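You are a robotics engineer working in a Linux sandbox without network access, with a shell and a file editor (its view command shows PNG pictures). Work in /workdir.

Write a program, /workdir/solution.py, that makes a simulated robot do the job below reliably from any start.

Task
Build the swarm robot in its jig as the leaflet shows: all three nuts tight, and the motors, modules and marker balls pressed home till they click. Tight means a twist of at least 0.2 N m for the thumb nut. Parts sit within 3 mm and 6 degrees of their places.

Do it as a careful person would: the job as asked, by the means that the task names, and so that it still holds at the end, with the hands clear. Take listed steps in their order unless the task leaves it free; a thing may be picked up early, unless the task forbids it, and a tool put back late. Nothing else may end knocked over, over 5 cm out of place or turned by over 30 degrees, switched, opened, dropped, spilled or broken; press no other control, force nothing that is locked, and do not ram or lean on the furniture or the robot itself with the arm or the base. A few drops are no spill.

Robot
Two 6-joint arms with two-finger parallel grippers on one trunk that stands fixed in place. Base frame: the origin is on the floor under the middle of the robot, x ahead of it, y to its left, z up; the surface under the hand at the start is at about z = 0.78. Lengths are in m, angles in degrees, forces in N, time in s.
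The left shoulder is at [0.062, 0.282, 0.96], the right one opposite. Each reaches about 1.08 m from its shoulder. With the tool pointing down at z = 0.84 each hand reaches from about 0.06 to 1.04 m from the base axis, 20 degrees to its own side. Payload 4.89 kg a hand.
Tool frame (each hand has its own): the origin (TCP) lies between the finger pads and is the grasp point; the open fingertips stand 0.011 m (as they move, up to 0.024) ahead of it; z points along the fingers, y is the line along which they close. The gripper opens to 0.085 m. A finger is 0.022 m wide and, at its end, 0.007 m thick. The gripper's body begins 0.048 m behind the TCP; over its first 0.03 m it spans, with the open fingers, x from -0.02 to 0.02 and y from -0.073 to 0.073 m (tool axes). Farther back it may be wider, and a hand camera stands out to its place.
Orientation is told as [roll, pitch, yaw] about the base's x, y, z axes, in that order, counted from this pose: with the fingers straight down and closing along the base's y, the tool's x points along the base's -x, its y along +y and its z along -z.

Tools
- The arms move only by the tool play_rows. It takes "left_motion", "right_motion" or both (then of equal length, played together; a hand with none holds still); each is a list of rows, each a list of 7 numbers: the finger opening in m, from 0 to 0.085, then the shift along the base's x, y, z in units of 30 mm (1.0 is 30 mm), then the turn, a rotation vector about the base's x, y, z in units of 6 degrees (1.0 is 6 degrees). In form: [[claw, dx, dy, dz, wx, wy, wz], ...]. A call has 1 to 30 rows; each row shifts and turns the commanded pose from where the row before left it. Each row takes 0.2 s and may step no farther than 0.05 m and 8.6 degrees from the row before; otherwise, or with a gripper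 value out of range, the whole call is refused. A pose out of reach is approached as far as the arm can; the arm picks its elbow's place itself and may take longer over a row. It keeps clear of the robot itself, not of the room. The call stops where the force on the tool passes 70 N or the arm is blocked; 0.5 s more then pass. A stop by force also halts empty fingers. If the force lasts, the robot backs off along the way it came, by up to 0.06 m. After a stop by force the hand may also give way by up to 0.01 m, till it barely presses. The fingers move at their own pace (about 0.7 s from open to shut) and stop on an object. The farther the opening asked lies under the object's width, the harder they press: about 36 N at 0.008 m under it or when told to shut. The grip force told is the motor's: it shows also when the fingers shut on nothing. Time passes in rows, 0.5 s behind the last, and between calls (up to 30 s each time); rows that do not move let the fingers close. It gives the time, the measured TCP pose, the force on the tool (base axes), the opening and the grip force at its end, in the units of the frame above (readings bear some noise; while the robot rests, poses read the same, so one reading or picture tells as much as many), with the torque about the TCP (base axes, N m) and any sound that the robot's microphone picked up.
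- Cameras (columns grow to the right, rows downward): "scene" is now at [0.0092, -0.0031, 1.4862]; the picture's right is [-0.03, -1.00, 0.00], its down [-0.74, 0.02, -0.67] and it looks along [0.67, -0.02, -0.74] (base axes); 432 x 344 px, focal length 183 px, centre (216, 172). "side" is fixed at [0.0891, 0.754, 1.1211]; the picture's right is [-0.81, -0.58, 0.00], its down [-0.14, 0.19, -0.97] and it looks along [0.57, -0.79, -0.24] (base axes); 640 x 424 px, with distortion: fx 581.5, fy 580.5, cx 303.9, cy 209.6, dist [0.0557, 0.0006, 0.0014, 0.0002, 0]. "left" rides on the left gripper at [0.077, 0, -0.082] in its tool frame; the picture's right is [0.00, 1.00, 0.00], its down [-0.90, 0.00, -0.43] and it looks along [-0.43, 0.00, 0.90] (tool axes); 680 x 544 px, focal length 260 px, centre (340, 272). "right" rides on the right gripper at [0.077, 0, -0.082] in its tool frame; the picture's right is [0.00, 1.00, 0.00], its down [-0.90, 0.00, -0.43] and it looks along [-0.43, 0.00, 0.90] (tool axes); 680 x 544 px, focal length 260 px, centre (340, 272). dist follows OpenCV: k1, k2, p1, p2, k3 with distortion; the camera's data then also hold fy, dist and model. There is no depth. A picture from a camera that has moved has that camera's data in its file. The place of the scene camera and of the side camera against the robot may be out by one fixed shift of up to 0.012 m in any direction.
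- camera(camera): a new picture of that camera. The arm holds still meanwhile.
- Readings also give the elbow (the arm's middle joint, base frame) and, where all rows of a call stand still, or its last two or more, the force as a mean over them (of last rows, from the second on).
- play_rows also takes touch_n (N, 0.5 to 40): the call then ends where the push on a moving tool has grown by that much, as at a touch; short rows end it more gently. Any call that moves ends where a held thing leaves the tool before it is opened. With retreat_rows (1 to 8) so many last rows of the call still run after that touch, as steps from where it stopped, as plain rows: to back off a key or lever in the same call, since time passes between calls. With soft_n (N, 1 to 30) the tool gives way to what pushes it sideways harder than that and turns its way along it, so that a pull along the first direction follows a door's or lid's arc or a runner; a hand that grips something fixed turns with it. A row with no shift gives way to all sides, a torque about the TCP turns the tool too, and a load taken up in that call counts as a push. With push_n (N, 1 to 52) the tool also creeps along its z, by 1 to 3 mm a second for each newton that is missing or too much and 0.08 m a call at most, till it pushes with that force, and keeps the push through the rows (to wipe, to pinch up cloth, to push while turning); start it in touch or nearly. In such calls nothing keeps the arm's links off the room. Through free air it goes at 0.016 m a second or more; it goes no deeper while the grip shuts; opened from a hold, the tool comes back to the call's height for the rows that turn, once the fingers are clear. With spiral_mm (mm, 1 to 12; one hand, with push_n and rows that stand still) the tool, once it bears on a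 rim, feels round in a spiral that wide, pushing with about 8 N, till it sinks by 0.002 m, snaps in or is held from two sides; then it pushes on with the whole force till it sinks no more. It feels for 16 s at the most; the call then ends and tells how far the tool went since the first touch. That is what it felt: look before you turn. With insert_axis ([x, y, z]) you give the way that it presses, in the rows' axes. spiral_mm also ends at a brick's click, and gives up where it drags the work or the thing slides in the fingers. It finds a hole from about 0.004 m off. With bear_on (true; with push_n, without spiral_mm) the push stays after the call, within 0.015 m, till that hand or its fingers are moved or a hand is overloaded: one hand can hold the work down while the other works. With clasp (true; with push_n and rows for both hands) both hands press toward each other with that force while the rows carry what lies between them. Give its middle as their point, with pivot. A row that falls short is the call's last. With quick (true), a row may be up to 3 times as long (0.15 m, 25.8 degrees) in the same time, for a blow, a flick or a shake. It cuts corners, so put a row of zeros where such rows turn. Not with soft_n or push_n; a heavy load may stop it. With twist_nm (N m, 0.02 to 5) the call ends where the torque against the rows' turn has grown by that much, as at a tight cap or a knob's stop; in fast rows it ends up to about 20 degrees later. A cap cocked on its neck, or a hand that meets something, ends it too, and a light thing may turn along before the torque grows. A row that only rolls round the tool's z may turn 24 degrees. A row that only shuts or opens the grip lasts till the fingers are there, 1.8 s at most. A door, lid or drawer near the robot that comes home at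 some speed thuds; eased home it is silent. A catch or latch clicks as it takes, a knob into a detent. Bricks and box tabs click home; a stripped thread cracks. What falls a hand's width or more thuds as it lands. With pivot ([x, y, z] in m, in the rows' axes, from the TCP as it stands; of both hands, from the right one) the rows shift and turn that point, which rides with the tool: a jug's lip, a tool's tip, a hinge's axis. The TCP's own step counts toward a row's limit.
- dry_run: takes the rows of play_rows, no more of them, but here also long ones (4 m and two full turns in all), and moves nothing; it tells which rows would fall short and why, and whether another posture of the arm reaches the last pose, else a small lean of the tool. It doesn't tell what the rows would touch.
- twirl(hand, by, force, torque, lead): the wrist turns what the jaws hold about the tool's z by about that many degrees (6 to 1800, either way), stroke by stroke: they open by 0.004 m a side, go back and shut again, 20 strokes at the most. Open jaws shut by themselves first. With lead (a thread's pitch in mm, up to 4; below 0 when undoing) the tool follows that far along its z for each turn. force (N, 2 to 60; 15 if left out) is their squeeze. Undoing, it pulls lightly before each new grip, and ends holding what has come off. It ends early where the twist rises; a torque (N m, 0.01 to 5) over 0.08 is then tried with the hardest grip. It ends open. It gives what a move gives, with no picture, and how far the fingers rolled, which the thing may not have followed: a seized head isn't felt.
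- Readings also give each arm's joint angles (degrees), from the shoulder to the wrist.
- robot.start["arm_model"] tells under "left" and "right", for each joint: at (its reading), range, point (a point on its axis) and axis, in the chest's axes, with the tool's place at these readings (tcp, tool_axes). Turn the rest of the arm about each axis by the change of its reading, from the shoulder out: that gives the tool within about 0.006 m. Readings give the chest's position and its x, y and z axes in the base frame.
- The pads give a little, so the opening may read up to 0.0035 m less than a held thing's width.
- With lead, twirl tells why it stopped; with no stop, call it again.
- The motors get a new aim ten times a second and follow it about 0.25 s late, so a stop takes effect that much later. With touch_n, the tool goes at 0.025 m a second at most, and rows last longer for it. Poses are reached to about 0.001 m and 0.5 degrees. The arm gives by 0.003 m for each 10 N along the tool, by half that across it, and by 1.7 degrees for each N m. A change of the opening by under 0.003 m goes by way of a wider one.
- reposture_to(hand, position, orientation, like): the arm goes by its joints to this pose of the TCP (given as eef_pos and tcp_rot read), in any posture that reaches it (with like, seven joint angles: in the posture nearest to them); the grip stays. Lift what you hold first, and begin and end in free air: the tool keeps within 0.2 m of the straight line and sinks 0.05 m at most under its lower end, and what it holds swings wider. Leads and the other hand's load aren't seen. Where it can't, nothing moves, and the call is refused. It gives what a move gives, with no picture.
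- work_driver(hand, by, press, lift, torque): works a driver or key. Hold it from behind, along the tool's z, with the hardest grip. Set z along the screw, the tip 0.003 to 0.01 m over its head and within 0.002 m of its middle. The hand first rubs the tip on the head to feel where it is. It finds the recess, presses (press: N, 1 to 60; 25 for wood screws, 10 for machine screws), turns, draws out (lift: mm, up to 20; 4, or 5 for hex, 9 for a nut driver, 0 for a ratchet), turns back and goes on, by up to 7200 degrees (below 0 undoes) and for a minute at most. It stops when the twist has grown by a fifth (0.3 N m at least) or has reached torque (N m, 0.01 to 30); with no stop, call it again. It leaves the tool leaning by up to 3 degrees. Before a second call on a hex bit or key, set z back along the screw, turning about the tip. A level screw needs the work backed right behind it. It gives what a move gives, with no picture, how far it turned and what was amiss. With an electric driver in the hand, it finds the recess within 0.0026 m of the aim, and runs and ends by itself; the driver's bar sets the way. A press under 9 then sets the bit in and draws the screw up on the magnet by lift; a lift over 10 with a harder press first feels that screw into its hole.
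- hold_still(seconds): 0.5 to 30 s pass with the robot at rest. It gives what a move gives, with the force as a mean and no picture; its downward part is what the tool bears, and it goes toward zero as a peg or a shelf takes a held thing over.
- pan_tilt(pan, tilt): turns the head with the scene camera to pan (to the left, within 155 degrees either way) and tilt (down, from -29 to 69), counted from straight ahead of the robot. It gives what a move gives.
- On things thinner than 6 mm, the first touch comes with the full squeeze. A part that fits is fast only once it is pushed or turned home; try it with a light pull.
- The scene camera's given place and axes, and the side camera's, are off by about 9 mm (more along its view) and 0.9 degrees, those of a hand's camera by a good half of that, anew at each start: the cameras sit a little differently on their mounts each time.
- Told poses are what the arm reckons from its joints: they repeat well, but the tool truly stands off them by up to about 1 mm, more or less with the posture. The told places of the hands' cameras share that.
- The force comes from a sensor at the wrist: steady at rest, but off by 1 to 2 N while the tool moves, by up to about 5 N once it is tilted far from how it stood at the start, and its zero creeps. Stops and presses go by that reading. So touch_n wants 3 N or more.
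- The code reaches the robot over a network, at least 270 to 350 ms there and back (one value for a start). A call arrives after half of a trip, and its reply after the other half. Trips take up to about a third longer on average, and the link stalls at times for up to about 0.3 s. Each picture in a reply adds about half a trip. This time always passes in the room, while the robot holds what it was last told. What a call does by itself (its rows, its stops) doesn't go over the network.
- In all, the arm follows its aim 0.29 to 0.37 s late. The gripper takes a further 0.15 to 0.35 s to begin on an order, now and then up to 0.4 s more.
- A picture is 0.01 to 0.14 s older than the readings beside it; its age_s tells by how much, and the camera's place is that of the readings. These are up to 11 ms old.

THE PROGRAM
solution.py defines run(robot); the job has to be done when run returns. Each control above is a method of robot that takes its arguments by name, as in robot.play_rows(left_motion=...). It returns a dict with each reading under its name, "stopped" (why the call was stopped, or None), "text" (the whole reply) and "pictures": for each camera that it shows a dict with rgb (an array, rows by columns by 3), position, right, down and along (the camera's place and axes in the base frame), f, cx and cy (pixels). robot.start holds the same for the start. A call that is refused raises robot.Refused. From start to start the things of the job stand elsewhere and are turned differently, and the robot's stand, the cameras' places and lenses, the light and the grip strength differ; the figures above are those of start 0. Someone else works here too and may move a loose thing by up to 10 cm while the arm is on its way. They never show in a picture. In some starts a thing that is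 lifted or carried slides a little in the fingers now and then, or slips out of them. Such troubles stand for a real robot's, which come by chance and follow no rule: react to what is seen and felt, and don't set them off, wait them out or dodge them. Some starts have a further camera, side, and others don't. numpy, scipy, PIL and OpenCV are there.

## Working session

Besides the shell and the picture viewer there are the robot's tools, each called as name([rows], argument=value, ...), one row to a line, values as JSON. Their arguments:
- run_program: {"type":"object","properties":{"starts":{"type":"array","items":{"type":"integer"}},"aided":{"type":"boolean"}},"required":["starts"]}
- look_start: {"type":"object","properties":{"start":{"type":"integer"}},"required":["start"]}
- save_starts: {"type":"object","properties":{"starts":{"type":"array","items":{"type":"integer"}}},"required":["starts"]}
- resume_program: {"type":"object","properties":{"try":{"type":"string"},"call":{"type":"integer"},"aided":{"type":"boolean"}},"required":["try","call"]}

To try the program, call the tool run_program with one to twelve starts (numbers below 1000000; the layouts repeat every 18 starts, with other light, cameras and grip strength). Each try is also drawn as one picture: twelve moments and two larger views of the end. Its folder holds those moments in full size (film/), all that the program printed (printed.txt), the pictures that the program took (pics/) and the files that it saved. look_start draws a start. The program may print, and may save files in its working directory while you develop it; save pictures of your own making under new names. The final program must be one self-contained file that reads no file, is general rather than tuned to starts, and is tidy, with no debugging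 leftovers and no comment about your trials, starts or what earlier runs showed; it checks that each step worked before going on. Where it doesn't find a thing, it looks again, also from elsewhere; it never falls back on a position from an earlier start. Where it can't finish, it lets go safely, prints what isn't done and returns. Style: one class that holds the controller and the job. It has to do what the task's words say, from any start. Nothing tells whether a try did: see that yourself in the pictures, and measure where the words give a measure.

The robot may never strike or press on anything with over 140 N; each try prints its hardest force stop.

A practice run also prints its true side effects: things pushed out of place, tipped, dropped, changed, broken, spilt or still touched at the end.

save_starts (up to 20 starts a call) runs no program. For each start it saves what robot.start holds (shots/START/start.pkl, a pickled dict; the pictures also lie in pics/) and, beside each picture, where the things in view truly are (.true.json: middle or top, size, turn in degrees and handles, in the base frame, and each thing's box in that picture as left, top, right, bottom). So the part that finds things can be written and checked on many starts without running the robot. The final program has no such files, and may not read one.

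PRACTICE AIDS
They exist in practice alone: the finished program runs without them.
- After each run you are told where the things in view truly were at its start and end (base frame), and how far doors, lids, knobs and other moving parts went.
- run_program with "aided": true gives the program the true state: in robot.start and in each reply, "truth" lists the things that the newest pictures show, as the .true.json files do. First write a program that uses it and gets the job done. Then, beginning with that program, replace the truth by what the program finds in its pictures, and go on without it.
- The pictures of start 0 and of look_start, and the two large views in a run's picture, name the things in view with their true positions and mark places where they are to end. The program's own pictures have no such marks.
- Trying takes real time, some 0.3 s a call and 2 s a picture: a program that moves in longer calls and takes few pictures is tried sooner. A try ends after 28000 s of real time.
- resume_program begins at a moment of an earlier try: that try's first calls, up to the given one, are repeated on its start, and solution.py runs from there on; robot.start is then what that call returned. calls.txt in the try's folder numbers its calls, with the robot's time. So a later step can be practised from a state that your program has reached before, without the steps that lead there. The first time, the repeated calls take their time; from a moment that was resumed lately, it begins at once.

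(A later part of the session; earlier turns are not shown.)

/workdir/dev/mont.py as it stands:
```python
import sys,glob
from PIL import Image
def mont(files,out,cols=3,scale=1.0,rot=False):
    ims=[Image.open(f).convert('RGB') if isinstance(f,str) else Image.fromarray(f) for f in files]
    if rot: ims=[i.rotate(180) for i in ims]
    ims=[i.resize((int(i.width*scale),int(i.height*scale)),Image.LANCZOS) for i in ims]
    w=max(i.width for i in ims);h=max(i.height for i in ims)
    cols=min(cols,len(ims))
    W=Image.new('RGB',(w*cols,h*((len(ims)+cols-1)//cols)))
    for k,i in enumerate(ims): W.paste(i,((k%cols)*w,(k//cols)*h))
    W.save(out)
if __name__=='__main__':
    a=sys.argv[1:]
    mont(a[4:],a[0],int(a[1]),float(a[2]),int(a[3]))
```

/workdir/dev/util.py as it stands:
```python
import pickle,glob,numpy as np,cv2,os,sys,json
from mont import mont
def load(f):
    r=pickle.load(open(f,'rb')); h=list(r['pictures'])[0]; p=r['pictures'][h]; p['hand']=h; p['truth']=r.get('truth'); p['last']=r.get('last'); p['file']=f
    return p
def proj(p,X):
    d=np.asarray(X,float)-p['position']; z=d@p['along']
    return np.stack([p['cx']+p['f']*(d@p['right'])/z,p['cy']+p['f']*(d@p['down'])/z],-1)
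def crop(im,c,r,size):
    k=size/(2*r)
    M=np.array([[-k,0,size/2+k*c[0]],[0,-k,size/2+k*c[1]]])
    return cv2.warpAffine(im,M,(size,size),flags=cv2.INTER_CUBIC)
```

View /workdir/pics/m.png

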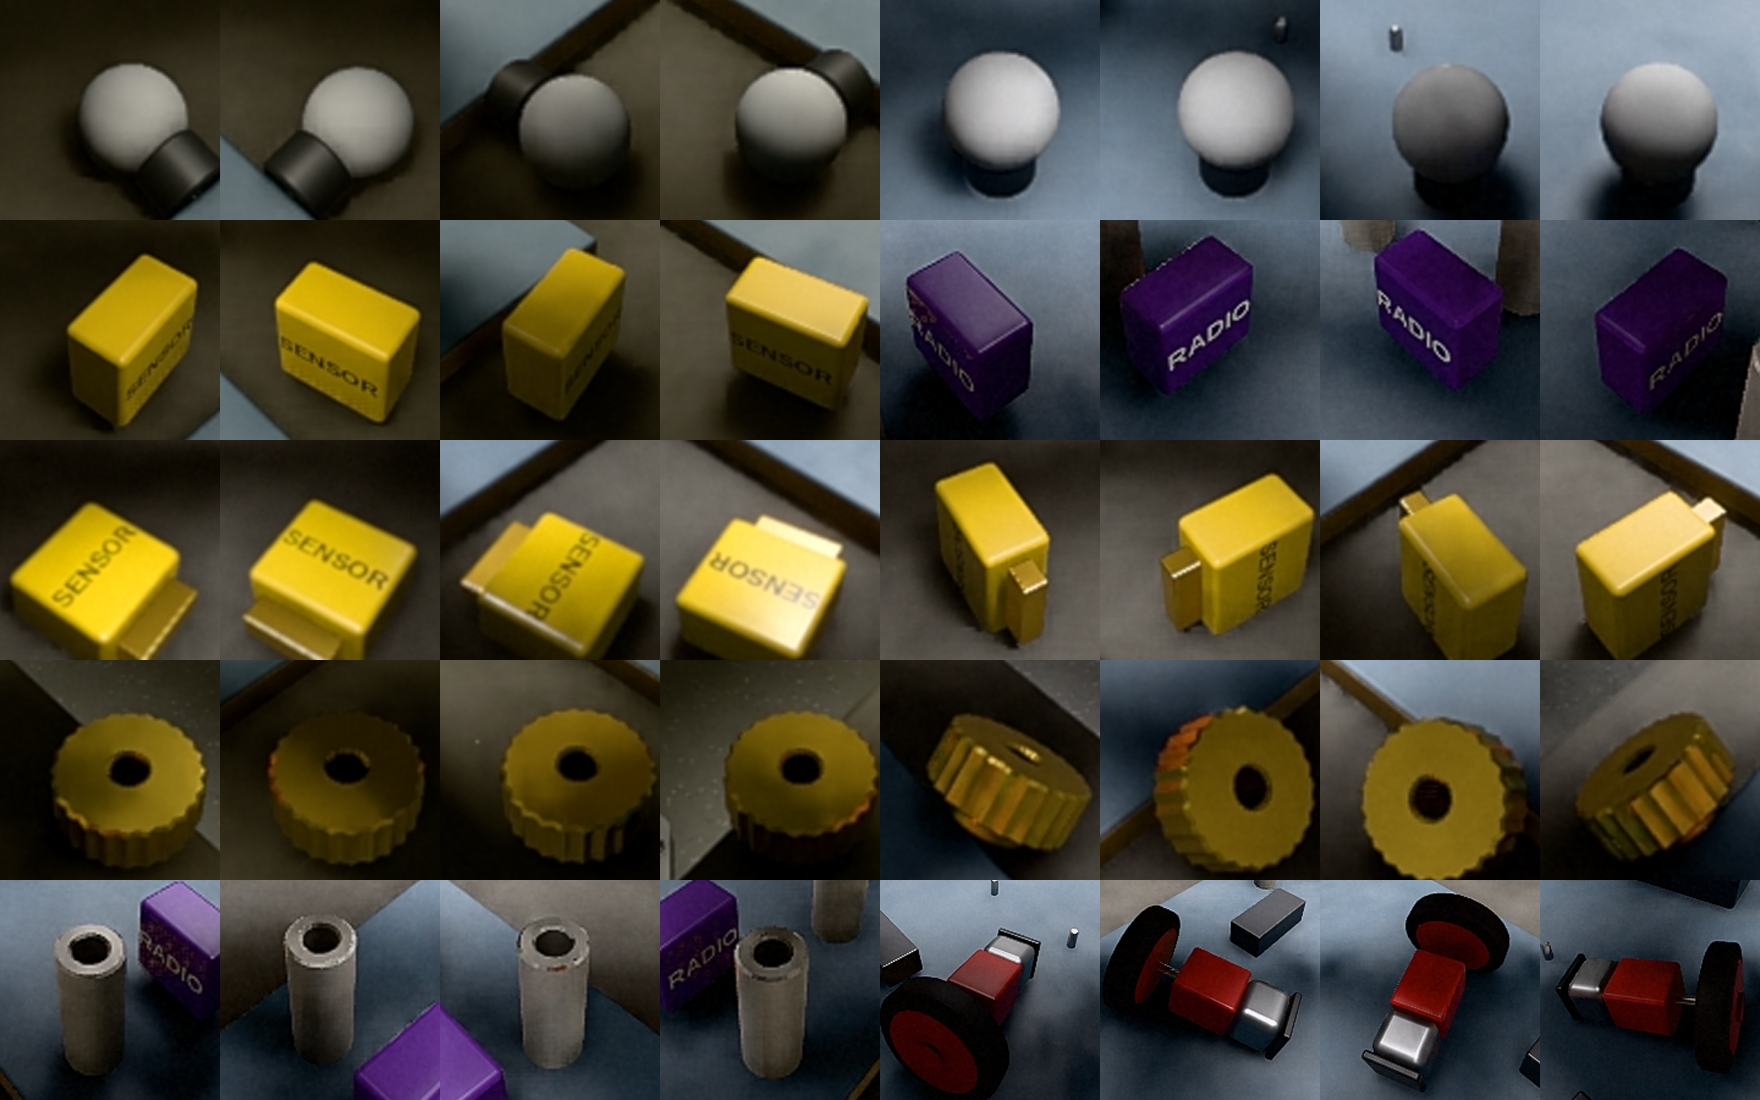

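```bash
cd /workdir; cat > dev/t.py <<'E'
from util import *
o=None
for f in sorted(glob.glob('runs/005_start0/p_0*')):
    p=load(f);L=p['last'];h=p['hand']
    c=[t['centre'] for t in p['truth'] if t['name'] in('robot chassis',)]
    print(f[-26:],L['t'],L[h+'_eef_pos'],L[h+'_tcp_rot'],c,L[h+'_force'])
E
python3 dev/t.py | head -32
```

```text
start0/p_001_cal_right.pkl 5.0 [0.721, -0.2048, 0.9198] [0.0, 0.0, 0.0] [[0.68, -0.02, 0.823]] [0.2, 0.8, 0.2]
start0/p_002_cal_right.pkl 9.3 [0.6801, -0.1642, 0.9198] [-0.1, 0.0, 89.8] [[0.68, -0.02, 0.823]] [0.7, 0.1, 0.7]
start0/p_003_cal_right.pkl 15.9 [0.6801, -0.2445, 0.9199] [0.1, -0.1, -90.1] [[0.68, -0.02, 0.823]] [0.7, 0.4, 0.2]
start0/p_004_cal_right.pkl 19.3 [0.6207, -0.2535, 0.8985] [-0.1, 19.9, -140.1] [[0.68, -0.02, 0.823]] [1.0, 0.7, 0.1]
start0/p_005_cal_right.pkl 24.9 [0.6698, -0.2036, 0.9254] [0.2, -25.0, -0.3] [[0.68, -0.02, 0.823]] [-0.3, 0.4, -0.4]
start0/p_006_cal_right.pkl 28.3 [0.7638, -0.0206, 0.8913] [0.0, 24.0, -0.2] [[0.68, -0.02, 0.823]] [0.0, 0.4, 0.4]
start0/p_007_cal_right.pkl 32.8 [0.6802, -0.0107, 0.9269] [0.1, -14.5, 90.0] [[0.68, -0.02, 0.823]] [0.7, 1.0, 0.0]
start0/p_008_cal_right.pkl 39.3 [0.6804, -0.0293, 0.9271] [-0.1, -15.0, -89.8] [[0.68, -0.02, 0.823]] [-0.4, 0.0, 0.2]
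_009_gearmotor94_right.pkl 44.7 [0.5494, -0.4096, 0.855] [0.1, -19.7, -130.0] [[0.68, -0.02, 0.823]] [0.2, -0.6, 0.2]
_010_gearmotor94_right.pkl 48.8 [0.5827, -0.4088, 0.855] [0.0, -20.0, -44.9] [[0.68, -0.02, 0.823]] [-0.4, -0.3, 0.0]
_011_gearmotor94_right.pkl 53.2 [0.5827, -0.3743, 0.8549] [0.0, -19.8, 44.7] [[0.68, -0.02, 0.823]] [0.4, 0.8, 0.4]
_012_gearmotor94_right.pkl 57.4 [0.5502, -0.3727, 0.8557] [0.0, -19.9, 129.9] [[0.68, -0.02, 0.823]] [0.7, 0.9, 0.2]
/p_013_thumbnut0_right.pkl 70.4 [0.5036, -0.0648, 0.8368] [0.1, -19.9, -130.1] [[0.68, -0.02, 0.823]] [-0.2, 0.2, 0.0]
/p_014_thumbnut0_right.pkl 74.6 [0.5365, -0.0642, 0.8372] [0.1, -19.7, -45.2] [[0.68, -0.02, 0.823]] [-0.9, 0.1, -0.1]
/p_015_thumbnut0_right.pkl 78.9 [0.5368, -0.029, 0.837] [0.2, -19.9, 44.9] [[0.68, -0.02, 0.823]] [-0.1, 0.2, 0.0]
/p_016_thumbnut0_right.pkl 83.1 [0.5035, -0.0281, 0.8369] [0.1, -19.9, 129.9] [[0.68, -0.02, 0.823]] [1.1, 1.0, 0.3]
17_sensormodule0_right.pkl 95.8 [0.7633, -0.458, 0.8428] [0.0, -19.9, -130.0] [] [-0.1, 0.2, 0.0]
18_sensormodule0_right.pkl 100.0 [0.7964, -0.4571, 0.8432] [-0.1, -20.0, -45.1] [] [-1.1, 0.3, -0.1]
19_sensormodule0_right.pkl 104.4 [0.7966, -0.4223, 0.8425] [0.1, -19.8, 44.8] [] [0.3, 0.8, 0.0]
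20_sensormodule0_right.pkl 108.5 [0.7631, -0.4209, 0.8431] [0.1, -19.7, 130.0] [] [0.5, 0.7, 0.0]
_021_markerball0_right.pkl 121.1 [0.6251, -0.3786, 0.8498] [-0.2, -19.7, -129.7] [[0.68, -0.02, 0.823]] [-0.2, 0.2, -0.2]
_022_markerball0_right.pkl 125.4 [0.6584, -0.3773, 0.85] [-0.1, -19.9, -45.0] [[0.68, -0.02, 0.823]] [-0.4, 0.4, -0.4]
_023_markerball0_right.pkl 129.8 [0.6584, -0.3428, 0.85] [0.2, -20.0, 44.9] [[0.68, -0.02, 0.823]] [1.1, 1.4, 0.2]
_024_markerball0_right.pkl 134.0 [0.625, -0.3416, 0.8503] [-0.2, -19.8, 130.2] [[0.68, -0.02, 0.823]] [0.7, 1.2, 0.3]
025_markerball80_right.pkl 146.9 [0.6504, -0.4557, 0.8369] [0.1, -20.0, -130.0] [] [-0.5, 0.4, -0.1]
026_markerball80_right.pkl 151.1 [0.6835, -0.4544, 0.8371] [0.2, -19.8, -45.3] [] [-0.4, -0.3, 0.2]
027_markerball80_right.pkl 155.4 [0.6837, -0.4194, 0.8377] [0.1, -19.9, 44.7] [] [0.7, 0.3, 0.0]
028_markerball80_right.pkl 159.6 [0.6503, -0.4182, 0.837] [0.3, -19.8, 129.9] [] [0.8, 0.8, 0.1]
_start0/p_029_cal_left.pkl 173.7 [0.7171, -0.1977, 0.92] [-0.1, -0.1, 0.0] [[0.68, -0.02, 0.823]] [-0.2, -0.5, 0.4]
_start0/p_030_cal_left.pkl 178.0 [0.6796, -0.1644, 0.9207] [-0.1, -0.1, 90.0] [[0.68, -0.02, 0.823]] [0.6, -0.3, 0.4]
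_start0/p_031_cal_left.pkl 184.1 [0.6784, -0.2382, 0.9194] [0.1, -0.3, -78.2] [[0.68, -0.02, 0.823]] [-0.1, -0.3, 0.7]
_start0/p_032_cal_left.pkl 187.8 [0.6206, -0.2547, 0.8992] [0.1, 20.0, -140.0] [[0.68, -0.02, 0.823]] [-0.3, -0.7, 0.8]
```

```bash
cd /workdir; python3 dev/t.py | tail -n +33 | head -14
```

```text
_start0/p_033_cal_left.pkl 193.4 [0.6702, -0.2039, 0.9258] [-0.1, -25.0, 0.0] [[0.68, -0.02, 0.823]] [-0.4, -0.5, 0.9]
_start0/p_034_cal_left.pkl 196.3 [0.7537, -0.0405, 0.8949] [-0.1, 18.8, -0.2] [[0.68, -0.02, 0.823]] [0.3, 0.1, -0.5]
_start0/p_035_cal_left.pkl 200.7 [0.6807, -0.0108, 0.9266] [0.1, -14.8, 90.2] [[0.68, -0.02, 0.823]] [-0.7, -0.2, 0.2]
_start0/p_036_cal_left.pkl 207.3 [0.6809, -0.0292, 0.9266] [0.1, -14.8, -90.1] [[0.68, -0.02, 0.823]] [1.0, 0.6, -0.1]
_037_batterypack0_left.pkl 212.4 [0.6702, 0.3061, 0.8486] [0.1, -20.0, -130.0] [[0.68, -0.02, 0.823]] [1.3, 1.0, -0.8]
_038_batterypack0_left.pkl 216.6 [0.7037, 0.3071, 0.8489] [-0.4, -20.0, -44.7] [[0.68, -0.02, 0.823]] [1.1, 0.3, 0.3]
_039_batterypack0_left.pkl 220.9 [0.7034, 0.3417, 0.8488] [0.0, -19.8, 45.2] [[0.68, -0.02, 0.823]] [-0.9, -1.2, 0.4]
_040_batterypack0_left.pkl 225.1 [0.6706, 0.3431, 0.8487] [0.0, -20.0, 130.1] [[0.68, -0.02, 0.823]] [-0.9, 0.0, -0.7]
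rt0/p_041_spacer0_left.pkl 237.9 [0.7742, 0.0357, 0.8576] [-0.1, -19.9, -129.9] [[0.68, -0.02, 0.823]] [1.7, 0.7, -0.4]
rt0/p_042_spacer0_left.pkl 242.1 [0.8066, 0.0368, 0.8578] [0.1, -20.1, -45.0] [[0.687, -0.035, 0.823]] [0.9, 0.1, 0.7]
rt0/p_043_spacer0_left.pkl 246.6 [0.807, 0.0714, 0.8571] [-0.1, -19.9, 45.2] [[0.687, -0.035, 0.823]] [-1.0, -0.4, 0.4]
rt0/p_044_spacer0_left.pkl 250.6 [0.7738, 0.0726, 0.8578] [-0.2, -20.1, 130.1] [[0.687, -0.035, 0.823]] [-1.1, -0.1, -0.8]
p_045_gearmotor21_left.pkl 263.2 [0.5267, 0.2919, 0.8504] [0.0, -20.0, -129.8] [[0.687, -0.035, 0.823]] [1.4, 0.7, -0.2]
p_046_gearmotor21_left.pkl 267.3 [0.56, 0.2926, 0.8499] [-0.1, -20.2, -44.7] [[0.687, -0.035, 0.823]] [0.8, 0.2, 0.8]
```

```bash
cd /workdir; cat >> dev/util.py <<'E'
def ortho(p,c,half,res,z):
    xs=c[0]+np.arange(half[0],-half[0],-res); ys=c[1]+np.arange(half[1],-half[1],-res)
    X=np.stack(np.broadcast_arrays(xs[:,None],ys[None,:],z),-1)
    uv=proj(p,X).astype(np.float32)
    return cv2.remap(p['rgb'],uv[...,0],uv[...,1],cv2.INTER_CUBIC)
E
cat > dev/t.py <<'E'
from util import *
out=[]
for s,h in ((0,'right'),(2,'left'),(14,'right')):
  for f in sorted(glob.glob(f'runs/005_start{s}/p_0*cal_{h}*')):
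    p=load(f)
    c=[t['centre'] for t in p['truth'] if t['name'] in('circuit board',)]
    if c: out.append(ortho(p,c[0],(0.09,0.075),0.0007,0.802))
mont(out,'pics/m.png',8)
E
python3 dev/t.py
```

```text
(no output)
```

View /workdir/pics/m.png

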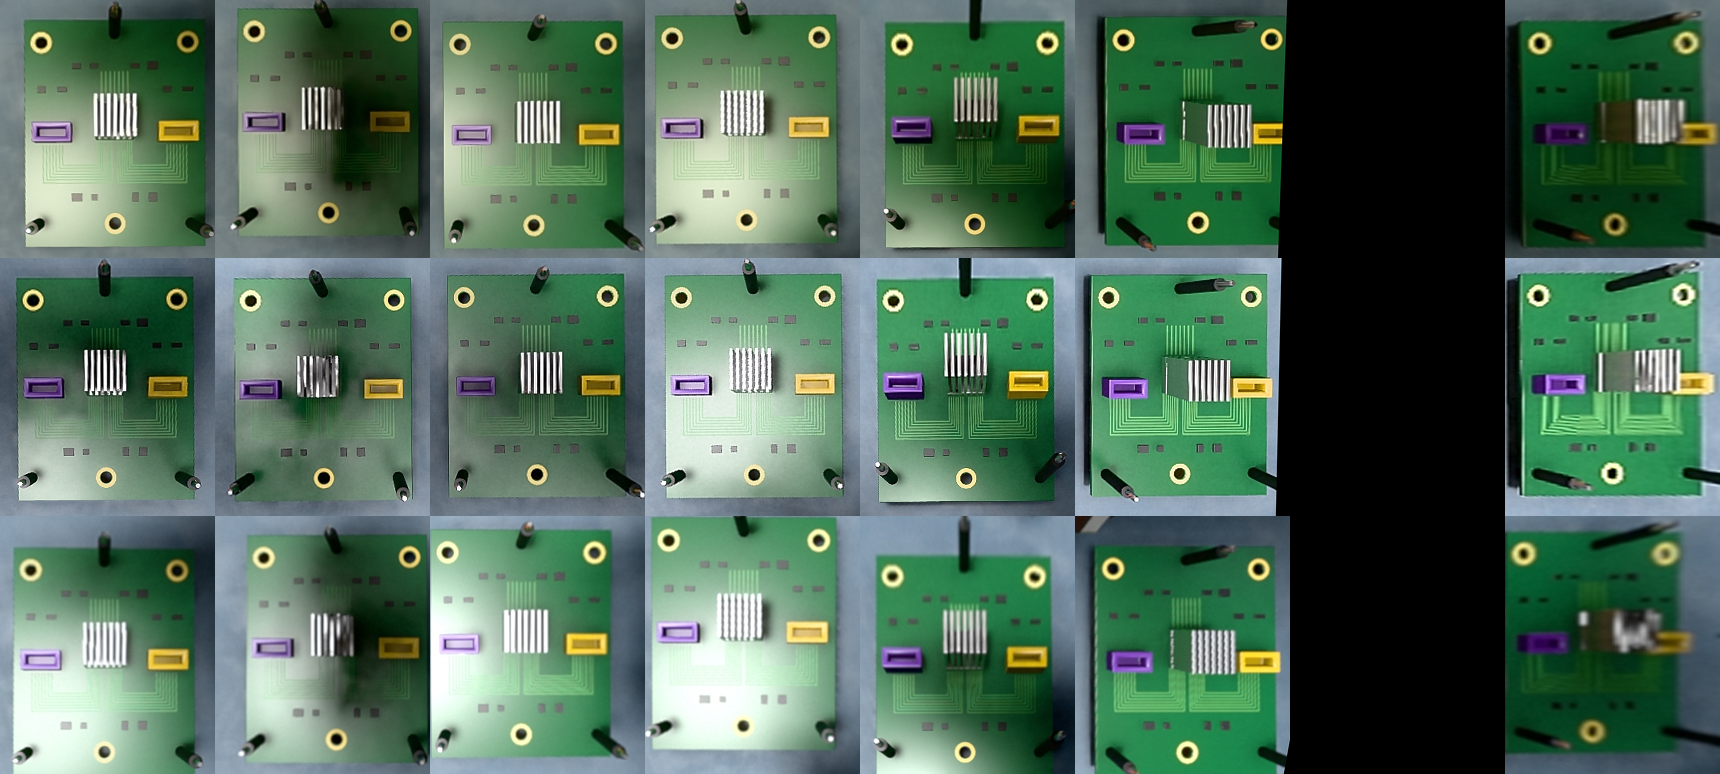

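```bash
cd /workdir; cat > dev/cal0.py <<'E'
from util import *
from scipy.optimize import least_squares
from scipy.spatial.transform import Rotation as Rot
def fix(p,x):
    q=dict(p); A=np.stack([p['right'],p['down'],p['along']],1); A=Rot.from_matrix(A).as_matrix()
    q['position']=p['position']+A@x[:3]*1e-3; A=A@Rot.from_rotvec(x[3:6],degrees=True).as_matrix()
    q['right'],q['down'],q['along']=A.T; q['f']=p['f']*(1+x[6]*0.01); q['cx']=p['cx']-0.5;q['cy']=p['cy']-0.5
    return q
res=0.00025
yy,xx=np.mgrid[-40:41,-40:41]*res; rr=np.hypot(xx,yy)
T=cv2.GaussianBlur(((rr>0.004)&(rr<0.0075)).astype(np.float32)-0.4*(rr<=0.004),(0,0),2).astype(np.float32)
def ring(p,X,w):
    o=ortho(p,X,(0.01+w,0.01+w),res,X[2])[...,0].astype(np.float32)
    m=cv2.matchTemplate(o,T,cv2.TM_CCOEFF_NORMED); i,j=np.unravel_index(m[1:-1,1:-1].argmax(),m[1:-1,1:-1].shape);i+=1;j+=1
    di=0.5*(m[i-1,j]-m[i+1,j])/(m[i-1,j]-2*m[i,j]+m[i+1,j]-1e-9); dj=0.5*(m[i,j-1]-m[i,j+1])/(m[i,j-1]-2*m[i,j]+m[i,j+1]-1e-9)
    return proj(p,X+[w-(i+di)*res,w-(j+dj)*res,0]),m[i,j]
def cal(run,h,freef=True,v=True):
    P=[load(f) for f in sorted(glob.glob(f'runs/{run}/p_0*cal_{h}*'))]
    c=np.array([t['centre'] for t in P[0]['truth'] if t['name'] in('circuit board',)][0]); c[2]=0.802
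    X=c+np.array([[0.062,0.05,0],[0.062,-0.05,0],[-0.062,0,0]])
    x=np.zeros(7)
    for w in (0.02,0.002):
        obs=[(i,k,*ring(fix(p,x),X[k],w)) for i,p in enumerate(P) for k in range(3) if i<6]
        obs=[o for o in obs if o[3]>0.7]
        def r(a):
            Q=[fix(p,a[:7]) for p in P]
            return np.concatenate([proj(Q[i],a[7+3*k:10+3*k]*1e-3)-uv for i,k,uv,_ in obs]+[a[6:7]*(0.01 if freef else 100)])
        s=least_squares(r,np.r_[x,X.ravel()*1e3],loss='soft_l1'); x=s.x[:7]; X=s.x[7:].reshape(3,3)*1e-3
    if v: print(run,h,len(obs),np.round(x,2),'rms %.2f'%s.fun.std(),np.round((X-c)*1e3,1).tolist())
    return x
if __name__=='__main__':
  np.set_printoptions(suppress=True,linewidth=200)
  for ff in (True,False):
    for run in ('004_start0','005_start0','004_start2','005_start2','005_start14','004_start12'):
        for h in ('right','left'): cal(run,h,ff)
E
python3 dev/cal0.py
```

```text
004_start0 right 18 [ 3.16  1.69  6.9   0.19  0.14  0.29 -0.29] rms 0.13 [[62.6, 49.7, -0.5], [62.8, -50.6, -0.7], [-61.5, -0.5, -0.6]]
004_start0 left 18 [ 2.48 -2.07  1.91 -0.04  0.14 -0.35 -0.33] rms 0.14 [[62.2, 49.3, -1.6], [62.4, -50.9, -1.7], [-61.7, -0.9, -0.5]]
005_start0 right 18 [ 3.34  2.19  6.59  0.29  0.07  0.34 -0.14] rms 0.14 [[62.6, 49.6, -0.6], [62.7, -50.7, -0.6], [-61.5, -0.5, -0.3]]
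005_start0 left 18 [ 2.61 -2.81  1.06 -0.26  0.1  -0.38 -0.06] rms 0.11 [[62.3, 49.2, -1.5], [62.4, -50.9, -1.5], [-61.7, -1.0, -0.9]]
004_start2 right 17 [ 1.96  4.37  9.19  0.45  0.18 -0.   -0.27] rms 0.10 [[62.1, 49.7, 0.0], [62.1, -50.5, -0.0], [-62.0, -0.3, 0.2]]
004_start2 left 18 [-0.88  1.5   2.43  0.53 -0.31  0.41 -0.11] rms 0.11 [[61.8, 50.4, -1.5], [61.8, -50.0, -1.5], [-62.5, 0.3, -1.4]]
005_start2 right 17 [2.05 3.56 8.45 0.21 0.15 0.05 0.03] rms 0.10 [[62.1, 49.6, 0.1], [61.9, -50.6, 0.2], [-62.2, -0.3, -0.1]]
005_start2 left 18 [-1.11  0.78  1.93  0.3  -0.27  0.42 -0.13] rms 0.09 [[61.7, 50.2, -0.8], [61.7, -50.0, -0.8], [-62.6, 0.2, -1.2]]
005_start14 right 17 [ 0.73  6.22 10.5  -0.3  -0.7  -0.22 -0.34] rms 0.10 [[61.5, 51.0, -1.2], [61.5, -49.3, -1.4], [-62.6, 0.9, -0.6]]
005_start14 left 18 [-0.22  3.99 -3.65 -0.02 -0.01 -0.31 -0.16] rms 0.05 [[62.8, 50.8, -0.6], [62.7, -49.4, -0.7], [-61.3, 0.9, -0.4]]
004_start12 right 16 [ 1.48  8.85 -2.8  -0.05  0.18  0.77 -0.39] rms 0.12 [[61.7, 49.0, -1.1], [61.4, -51.4, -1.2], [-62.8, -0.8, -0.5]]
004_start12 left 18 [-6.39  3.83  2.62 -0.1  -0.02 -0.92 -0.2 ] rms 0.17 [[61.6, 49.7, -0.9], [61.6, -50.7, -1.1], [-62.8, -0.5, -0.9]]
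004_start0 right 18 [ 3.16  1.61  6.39  0.17  0.14  0.29 -0.  ] rms 0.13 [[62.6, 49.7, -0.6], [62.8, -50.6, -0.7], [-61.6, -0.5, -0.7]]
004_start0 left 18 [ 2.47 -2.17  1.3  -0.07  0.15 -0.36 -0.  ] rms 0.14 [[62.2, 49.3, -1.6], [62.4, -50.9, -1.7], [-61.7, -0.9, -0.6]]
005_start0 right 18 [ 3.35  2.14  6.36  0.28  0.07  0.33 -0.  ] rms 0.14 [[62.6, 49.6, -0.6], [62.7, -50.7, -0.6], [-61.5, -0.5, -0.3]]
005_start0 left 18 [ 2.61 -2.83  0.95 -0.26  0.1  -0.38 -0.  ] rms 0.11 [[62.3, 49.2, -1.5], [62.4, -50.9, -1.5], [-61.7, -1.0, -0.9]]
004_start2 right 17 [ 1.96  4.25  8.72  0.42  0.19 -0.01 -0.  ] rms 0.10 [[62.1, 49.7, -0.0], [62.1, -50.5, -0.1], [-62.1, -0.3, 0.1]]
004_start2 left 18 [-0.88  1.47  2.22  0.52 -0.31  0.41 -0.  ] rms 0.11 [[61.8, 50.4, -1.5], [61.8, -50.0, -1.6], [-62.5, 0.3, -1.4]]
005_start2 right 17 [2.05 3.58 8.51 0.22 0.15 0.05 0.  ] rms 0.10 [[62.1, 49.6, 0.1], [61.9, -50.6, 0.2], [-62.2, -0.2, -0.1]]
005_start2 left 18 [-1.11  0.74  1.7   0.29 -0.27  0.42 -0.  ] rms 0.09 [[61.7, 50.2, -0.8], [61.7, -50.0, -0.8], [-62.6, 0.2, -1.3]]
005_start14 right 17 [ 0.74  6.06  9.92 -0.34 -0.69 -0.23 -0.  ] rms 0.10 [[61.5, 51.0, -1.2], [61.6, -49.3, -1.4], [-62.6, 0.9, -0.7]]
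005_start14 left 18 [-0.22  3.95 -3.94 -0.03 -0.01 -0.31 -0.  ] rms 0.05 [[62.8, 50.8, -0.7], [62.7, -49.4, -0.7], [-61.3, 0.9, -0.5]]
004_start12 right 16 [ 1.47  8.7  -3.53 -0.09  0.18  0.76 -0.  ] rms 0.12 [[61.7, 49.0, -1.1], [61.4, -51.4, -1.2], [-62.8, -0.8, -0.6]]
004_start12 left 18 [-6.4   3.78  2.26 -0.11 -0.02 -0.92 -0.  ] rms 0.17 [[61.6, 49.7, -0.9], [61.6, -50.7, -1.1], [-62.8, -0.5, -1.0]]
```

```bash
cd /workdir
cat > dev/geo.py <<'E'
from cal0 import *
from scipy.spatial import ConvexHull
import itertools,functools
np.set_printoptions(suppress=True,linewidth=200,precision=2)
def box(c,s,r=0.01):
    d=np.array([v for v in itertools.product((0,1),repeat=3) if any(v)],float); d/=np.linalg.norm(d,axis=1)[:,None]
    return np.concatenate([np.array(c)+np.array(g)*(np.array(s)/2-r+r*d) for g in itertools.product((-1,1),repeat=3)])
def cyl(d,a,b,ax=2,at=(0,0),n=32):
    t=np.arange(n)*2*np.pi/n
    P=np.concatenate([np.stack([at[0]+d/2*np.cos(t),at[1]+d/2*np.sin(t),0*t+z],1) for z in (a,b)])
    return P if ax==2 else P[:,[2,0,1]]
def sph(d,n=400):
    z=(np.arange(n)+.5)/n*2-1;t=np.arange(n)*2.39996; r=np.sqrt(1-z*z)
    return d/2*np.stack([r*np.cos(t),r*np.sin(t),z],1)
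def samples(p,S,step=2):
    eq=[ConvexHull(s,qhull_options='QJ').equations for s in S]; out=[]
    for k,s in enumerate(S):
        uv=proj(p,s); h=cv2.convexHull(uv.astype(np.float32),returnPoints=False)[:,0]; g=np.roll(h,-1)
        e=uv[g]-uv[h]; L=np.linalg.norm(e,axis=1); cum=np.r_[0,np.cumsum(L)]; u=np.arange(0.5,cum[-1],step); i=np.searchsorted(cum,u)-1; t=((u-cum[i])/L[i])[:,None]
        X=s[h[i]]*(1-t)+s[g[i]]*t; n=np.stack([e[i,1],-e[i,0]],1)/L[i,None]
        ok=np.ones(len(X),bool)
        for j,E in enumerate(eq):
            if j==k: continue
            a=X@E[:,:3].T+E[:,3]+1e-5; b=(p['position']-X)@E[:,:3].T; tt=-a/b
            lo=np.where(b<0,tt,0).max(1).clip(0); hi=np.where(b>0,tt,1).min(1); ok&=lo>=hi
        out.append((k,h[i][ok],g[i][ok],t[ok],n[ok]))
    return out
def edges(p,uv,n,sig):
    if 'sm' not in p: p['sm']=cv2.GaussianBlur(p['rgb'].astype(np.float32),(0,0),0.6)
    s=np.arange(-3*sig-1,3*sig+1.01,0.25); q=(uv[:,None]+s[None,:,None]*n[:,None]).astype(np.float32)
    I=cv2.remap(p['sm'],q[...,0],q[...,1],cv2.INTER_CUBIC); G=np.linalg.norm(I[:,4:]-I[:,:-4],axis=2); s=s[2:-2]
    pk=np.zeros_like(G); pk[:,1:-1]=G[:,1:-1]*((G[:,1:-1]>=G[:,2:])&(G[:,1:-1]>=G[:,:-2]))
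    j=(pk*np.exp(-0.5*(s/sig)**2)).argmax(1); g=pk[np.arange(len(j)),j]
    return uv+s[j,None]*n,np.clip((g-4)/10,0,1)
def fit(shape,par,sets,free,sigs=(4,3,2,1.5,1,1),fixpose=()):
    """sets: list of [pics,pos,R]"""
    par=dict(par)
    def world(par,pos,R): return [s*1e-3@R.T+pos for s in shape(**par)]
    for it,sig in enumerate(sigs):
        fr=free if it>=2 else []
        obs=[]
        for si,(P,pos,R) in enumerate(sets):
            S=world(par,pos,R)
            for p in P:
                for k,h,g,t,n in samples(p,S):
                    if len(h): obs.append((si,p,k,h,g,t,n,*edges(p,proj(p,S[k][h]*(1-t)+S[k][g]*t),n,sig)))
        def un(x):
            q=dict(par); q.update({k:par[k]+x[i] for i,k in enumerate(fr)}); x=x[len(fr):].reshape(-1,6).copy(); x[:,list(fixpose)]=0
            return q,[(s[1]+a[:3]*1e-3,Rot.from_rotvec(a[3:],degrees=True).as_matrix()@s[2]) for s,a in zip(sets,x)]
        def r(x):
            q,ps=un(x); W=[world(q,*a) for a in ps]
            return np.concatenate([((proj(p,W[si][k][h]*(1-t)+W[si][k][g]*t)-e)*n).sum(1)*w for si,p,k,h,g,t,n,e,w in obs]+[x*0.05])
        o=least_squares(r,np.zeros(len(fr)+6*len(sets)),loss='cauchy',f_scale=sig*0.4,max_nfev=8)
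        par,ps=un(o.x)
        for s,a in zip(sets,ps): s[1],s[2]=a
    print({k:round(float(v),2) for k,v in par.items()},'med',np.median(abs(o.fun)).round(2))
    return par
def draw(shape,par,sets,r,size,at=None):
    out=[]
    for P,pos,R in sets:
        S=[s*1e-3@R.T+pos for s in shape(**par)]
        for p in P:
            c=proj(p,(np.concatenate(S).max(0)+np.concatenate(S).min(0))/2 if at is None else pos+R@np.array(at)*1e-3); im=crop(p['rgb'],c,r,size); im=(255*(im/255.)**0.7).astype(np.uint8)
            for k,h,g,t,n in samples(p,S,max(2,r*10/size)):
                for u in size/2-(proj(p,S[k][h]*(1-t)+S[k][g]*t)-c)*size/2/r: cv2.circle(im,tuple((u*16).astype(int)),10,(0,255,255),-1,cv2.LINE_AA,4)
            out.append(im)
    return out
@functools.cache
def calx(s,h): return cal(f'005_start{s}',h,False,False)
def get(s,n,run='005'):
    P=[load(f) for f in sorted(glob.glob(f'runs/{run}_start{s}/p_*{n}*'))[:8 if 'cal' in n else 4]]
    P=[fix(p,calx(s,p['hand'])) for p in P]
    if 'cal' in n: return P
    c=P[0]['position']+0.125*P[0]['along']
    t=min([t for p in P for t in p['truth'] if t['name'].replace(' ','')[:4]==n[:4]],key=lambda t:np.linalg.norm(t['centre']-c))
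    return P,t
def E(s,*a): return Rot.from_euler(s,a if len(a)>1 else a[0],degrees=True).as_matrix()
def rep(sets,ts):
    for (P,pos,R),t in zip(sets,ts): print('  truth centre in model',R.T@(t['centre']-pos)*1e3,'z %.4f'%pos[2],Rot.from_matrix(R).as_euler('ZYX',degrees=True),t['yaw'],t['tilt'])
E
cat > dev/g1.py <<'E'
from geo import *
def motor(w,h,gl,cl,cw,ch,pl,pw,ph,w0,w1,wd,hd,oz):
    return [box((0,0,0),(gl,w,h),1),box((-gl/2-cl/2,0,0),(cl,cw,ch),3),box((-gl/2-cl-pl/2,0,0),(pl,pw,ph),0.5),np.r_[cyl(wd,w0+1.5,w1-1.5,0,(0,oz)),cyl(wd-3,w0,w1,0,(0,oz))],cyl(hd,w0-0.3,w0,0,(0,oz)),cyl(hd,w1,w1+.3,0,(0,oz))]
par=dict(w=20,h=24,gl=24,cl=15,cw=19,ch=22,pl=2,pw=20,ph=24,w0=24,w1=34,wd=44,hd=32,oz=0)
sets=[];ts=[]
for s,n,pit,roll in ((2,'gearmotor12',-12,0),(2,'gearmotor3',-3,0),(14,'gearmotor21_r',-21,0),(14,'gearmotor21_l',-21,0)):
    P,t=get(s,n); R=E('ZYX',t['yaw']+(180 if P[0]['hand']=='left' else 0),pit,roll); sets.append([P,t['centre']-R@[0.003,0,0],R]);ts.append(t)
par=fit(motor,par,sets,list(par),(4,3,3,2,1.5,1,1)); rep(sets,ts)
mont(draw(motor,par,sets[:3],85,340),'pics/m.png',4)
E
python3 dev/g1.py
```

```text
{'w': 19.8, 'h': 19.87, 'gl': 24.15, 'cl': 17.14, 'cw': 19.39, 'ch': 18.44, 'pl': 2.77, 'pw': 19.64, 'ph': 19.47, 'w0': 23.09, 'w1': 33.17, 'wd': 43.88, 'hd': 32.2, 'oz': 0.15} med 0.25
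  truth centre in model [ 1.08 -0.44  0.62] z 0.8042 [ 21.3  -11.59  -0.28] -159.0 12
  truth centre in model [-0.12  0.34  0.42] z 0.8006 [-82.6   -2.72   0.21] -83.0 3
  truth centre in model [ 1.42 -0.59 -0.15] z 0.8007 [-30.9  -20.38   2.57] -31.0 21
  truth centre in model [ 0.12 -0.58  0.86] z 0.8002 [ -6.98 -20.87   0.07] 173.0 21
```

View /workdir/pics/m.png

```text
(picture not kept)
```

```bash
cd /workdir
cat > dev/g2.py <<'E'
from geo import *
out=[]
def module(a,b,c,ta,tb,tc): return [box((0,0,0),(a,b,c),1),box((0,0,-c/2-tc/2),(ta,tb,tc),0.4)]
par=dict(a=24,b=13,c=21,ta=18,tb=5,tc=7); sets=[];ts=[]
def best(shape,par,P,t,Rs,off):
    sc=[]
    for R in Rs:
        pos=t['centre']-R@np.array(off)*1e-3; S=[s*1e-3@R.T+pos for s in shape(**par)]; v=[]
        for p in P:
            for k,h,g,tt,n in samples(p,S):
                if len(h):
                    uv=proj(p,S[k][h]*(1-tt)+S[k][g]*tt); e,w=edges(p,uv,n,2); v+=list(w*np.exp(-((e-uv)**2).sum(1)/8))
        sc.append(np.mean(v))
    R=Rs[np.argmax(sc)]; return [P,t['centre']-R@np.array(off)*1e-3,R]
for s,n in ((0,'sensor'),(14,'sensormodule90'),(2,'sensormodule90'),(2,'radio')):
    P,t=get(s,n); Rs=[E('Z',t['yaw'])] if t['tilt']==0 else [E('Z'+a,y,90) for a in 'XY' for y in range(0,360,10)]
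    sets.append(best(module,par,P,t,Rs,(0,0,-3.5)));ts.append(t)
par=fit(module,par,sets,list(par),(3,2,2,1.5,1,1)); rep(sets,ts); out+=draw(module,par,sets[1:3],48,220)
def ball(d,cd,z0): return [sph(d),cyl(cd,z0,-5)]
par=dict(d=19,cd=13,z0=-16.5); sets=[];ts=[]
for s,n in ((0,'markerball80'),(2,'markerball0'),(14,'markerball0')):
    P,t=get(s,n); Rs=[E('ZY',y,t['tilt']) for y in range(0,360,10 if t['tilt'] else 400)]
    sets.append(best(ball,par,P,t,Rs,(0,0,-3.5)));ts.append(t)
par=fit(ball,par,sets,list(par),(3,2,2,1.5,1,1)); rep(sets,ts); out+=draw(ball,par,sets[:1],42,220)
def nut(d,h,cd,ch,b): return [cyl(d,-h/2,h/2),cyl(cd,-h/2-ch,-h/2),cyl(b,h/2,h/2+0.05)]
par=dict(d=25,h=10,cd=16,ch=4,b=7); sets=[];ts=[]
for s,n in ((2,'thumbnut43'),(2,'thumbnut0'),(14,'thumbnut0')):
    P,t=get(s,n); Rs=[E('ZY',y,t['tilt']) for y in range(0,360,10 if t['tilt'] else 400)]
    sets.append(best(nut,par,P,t,Rs,(0,0,-2)));ts.append(t)
par=fit(nut,par,sets,list(par),(3,2,2,1.5,1,1)); rep(sets,ts); out+=draw(nut,par,sets[:1],42,220)
def spacer(d,h,b): return [cyl(d,-h/2,h/2),cyl(b,h/2,h/2+0.05),cyl(b,-h/2-0.05,-h/2)]
par=dict(d=13.5,h=36,b=7); sets=[];ts=[]
for s,n in ((2,'spacer90'),(14,'spacer90'),(2,'spacer0'),(14,'spacer0')):
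    P,t=get(s,n); Rs=[E('ZY',y,t['tilt']) for y in range(0,180,10 if t['tilt'] else 400)]
    sets.append(best(spacer,par,P,t,Rs,(0,0,0)));ts.append(t)
par=fit(spacer,par,sets,list(par),(3,2,2,1.5,1,1)); rep(sets,ts); out+=draw(spacer,par,sets[1::2],48,220)
def batt(a,b,c,y0): return [box((0,0,0),(a,b,c),2),box((0,(-b/2+y0)/2,c/2-1),(a+.2,b/2+y0+.2,2.4),1)]
par=dict(a=72,b=34,c=22,y0=-6); sets=[];ts=[]
for s,n in ((2,'battery'),(14,'battery'),(0,'battery')):
    P,t=get(s,n); Rs=[E('Z',t['yaw']+y) for y in (0,180)]
    sets.append(best(batt,par,P,t,Rs,(0,0,0)));ts.append(t)
par=fit(batt,par,sets,list(par),(3,2,2,1.5,1,1)); rep(sets,ts); out+=draw(batt,par,sets[:2],100,220)
mont(out,'pics/m.png',8)
E
python3 dev/g2.py
```

```text
{'a': 23.86, 'b': 12.83, 'c': 21.82, 'ta': 17.48, 'tb': 4.89, 'tc': 6.04} med 0.24
  truth centre in model [ 0.3  -0.62 -2.89] z 0.7969 [-168.09   -0.07   -0.14] -168.0 0
  truth centre in model [ 0.68 -0.73 -1.5 ] z 0.7867 [13.23  0.27 90.51] -167.0 90
  truth centre in model [ 0.1   0.07 -3.8 ] z 0.7921 [-65.32  89.51  36.89] 10.0 90
  truth centre in model [-0.31 -0.42 -1.75] z 0.8047 [87.12 -0.13 -0.27] 87.0 0
{'d': 18.78, 'cd': 12.93, 'z0': -16.52} med 0.24
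  truth centre in model [-0.15 -0.03 -3.86] z 0.7897 [-30.45  66.41  56.6 ] 175.0 80
  truth centre in model [ 0.17  0.55 -4.26] z 0.8063 [-1.6   0.   -0.08] -151.0 0
  truth centre in model [ 0.82 -0.76 -4.34] z 0.8063 [-24.99   0.15  -0.43] -82.0 0
{'d': 25.64, 'h': 8.83, 'cd': 12.81, 'ch': 4.66, 'b': 6.5} med 0.25
  truth centre in model [-0.2  -0.37 -1.82] z 0.7922 [-174.4   41.4   -0. ] 96.0 43
  truth centre in model [ 0.35 -0.29 -1.01] z 0.7880 [-0.33 -0.24  0.15] 146.0 0
  truth centre in model [-1.09 -0.63 -1.76] z 0.7978 [ 8.19 -0.66  0.16] -94.0 0
{'d': 14.29, 'h': 35.27, 'b': 7.35} med 0.25
  truth centre in model [-0.37  0.51  0.13] z 0.7868 [-88.21  75.44 -87.71] 90.0 90
  truth centre in model [-0.43  0.6  -0.46] z 0.7866 [-159.75   89.5    91.96] -162.0 90
  truth centre in model [ 0.27 -0.3   1.21] z 0.8058 [15.8   0.17  0.03] 177.0 0
  truth centre in model [-0.29 -1.07  0.29] z 0.8067 [-37.53  -0.29  -0.16] -140.0 0
{'a': 71.47, 'b': 32.97, 'c': 21.46, 'y0': -5.64} med 0.17
  truth centre in model [-0.32  0.28  1.19] z 0.7988 [-170.11   -0.06    1.21] -170.0 0
  truth centre in model [0.81 0.51 0.6 ] z 0.7994 [173.39  -0.03  -1.46] -7.0 0
  truth centre in model [ 0.56 -1.37  0.95] z 0.7991 [-166.47   -0.8     1.34] -166.0 0
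```

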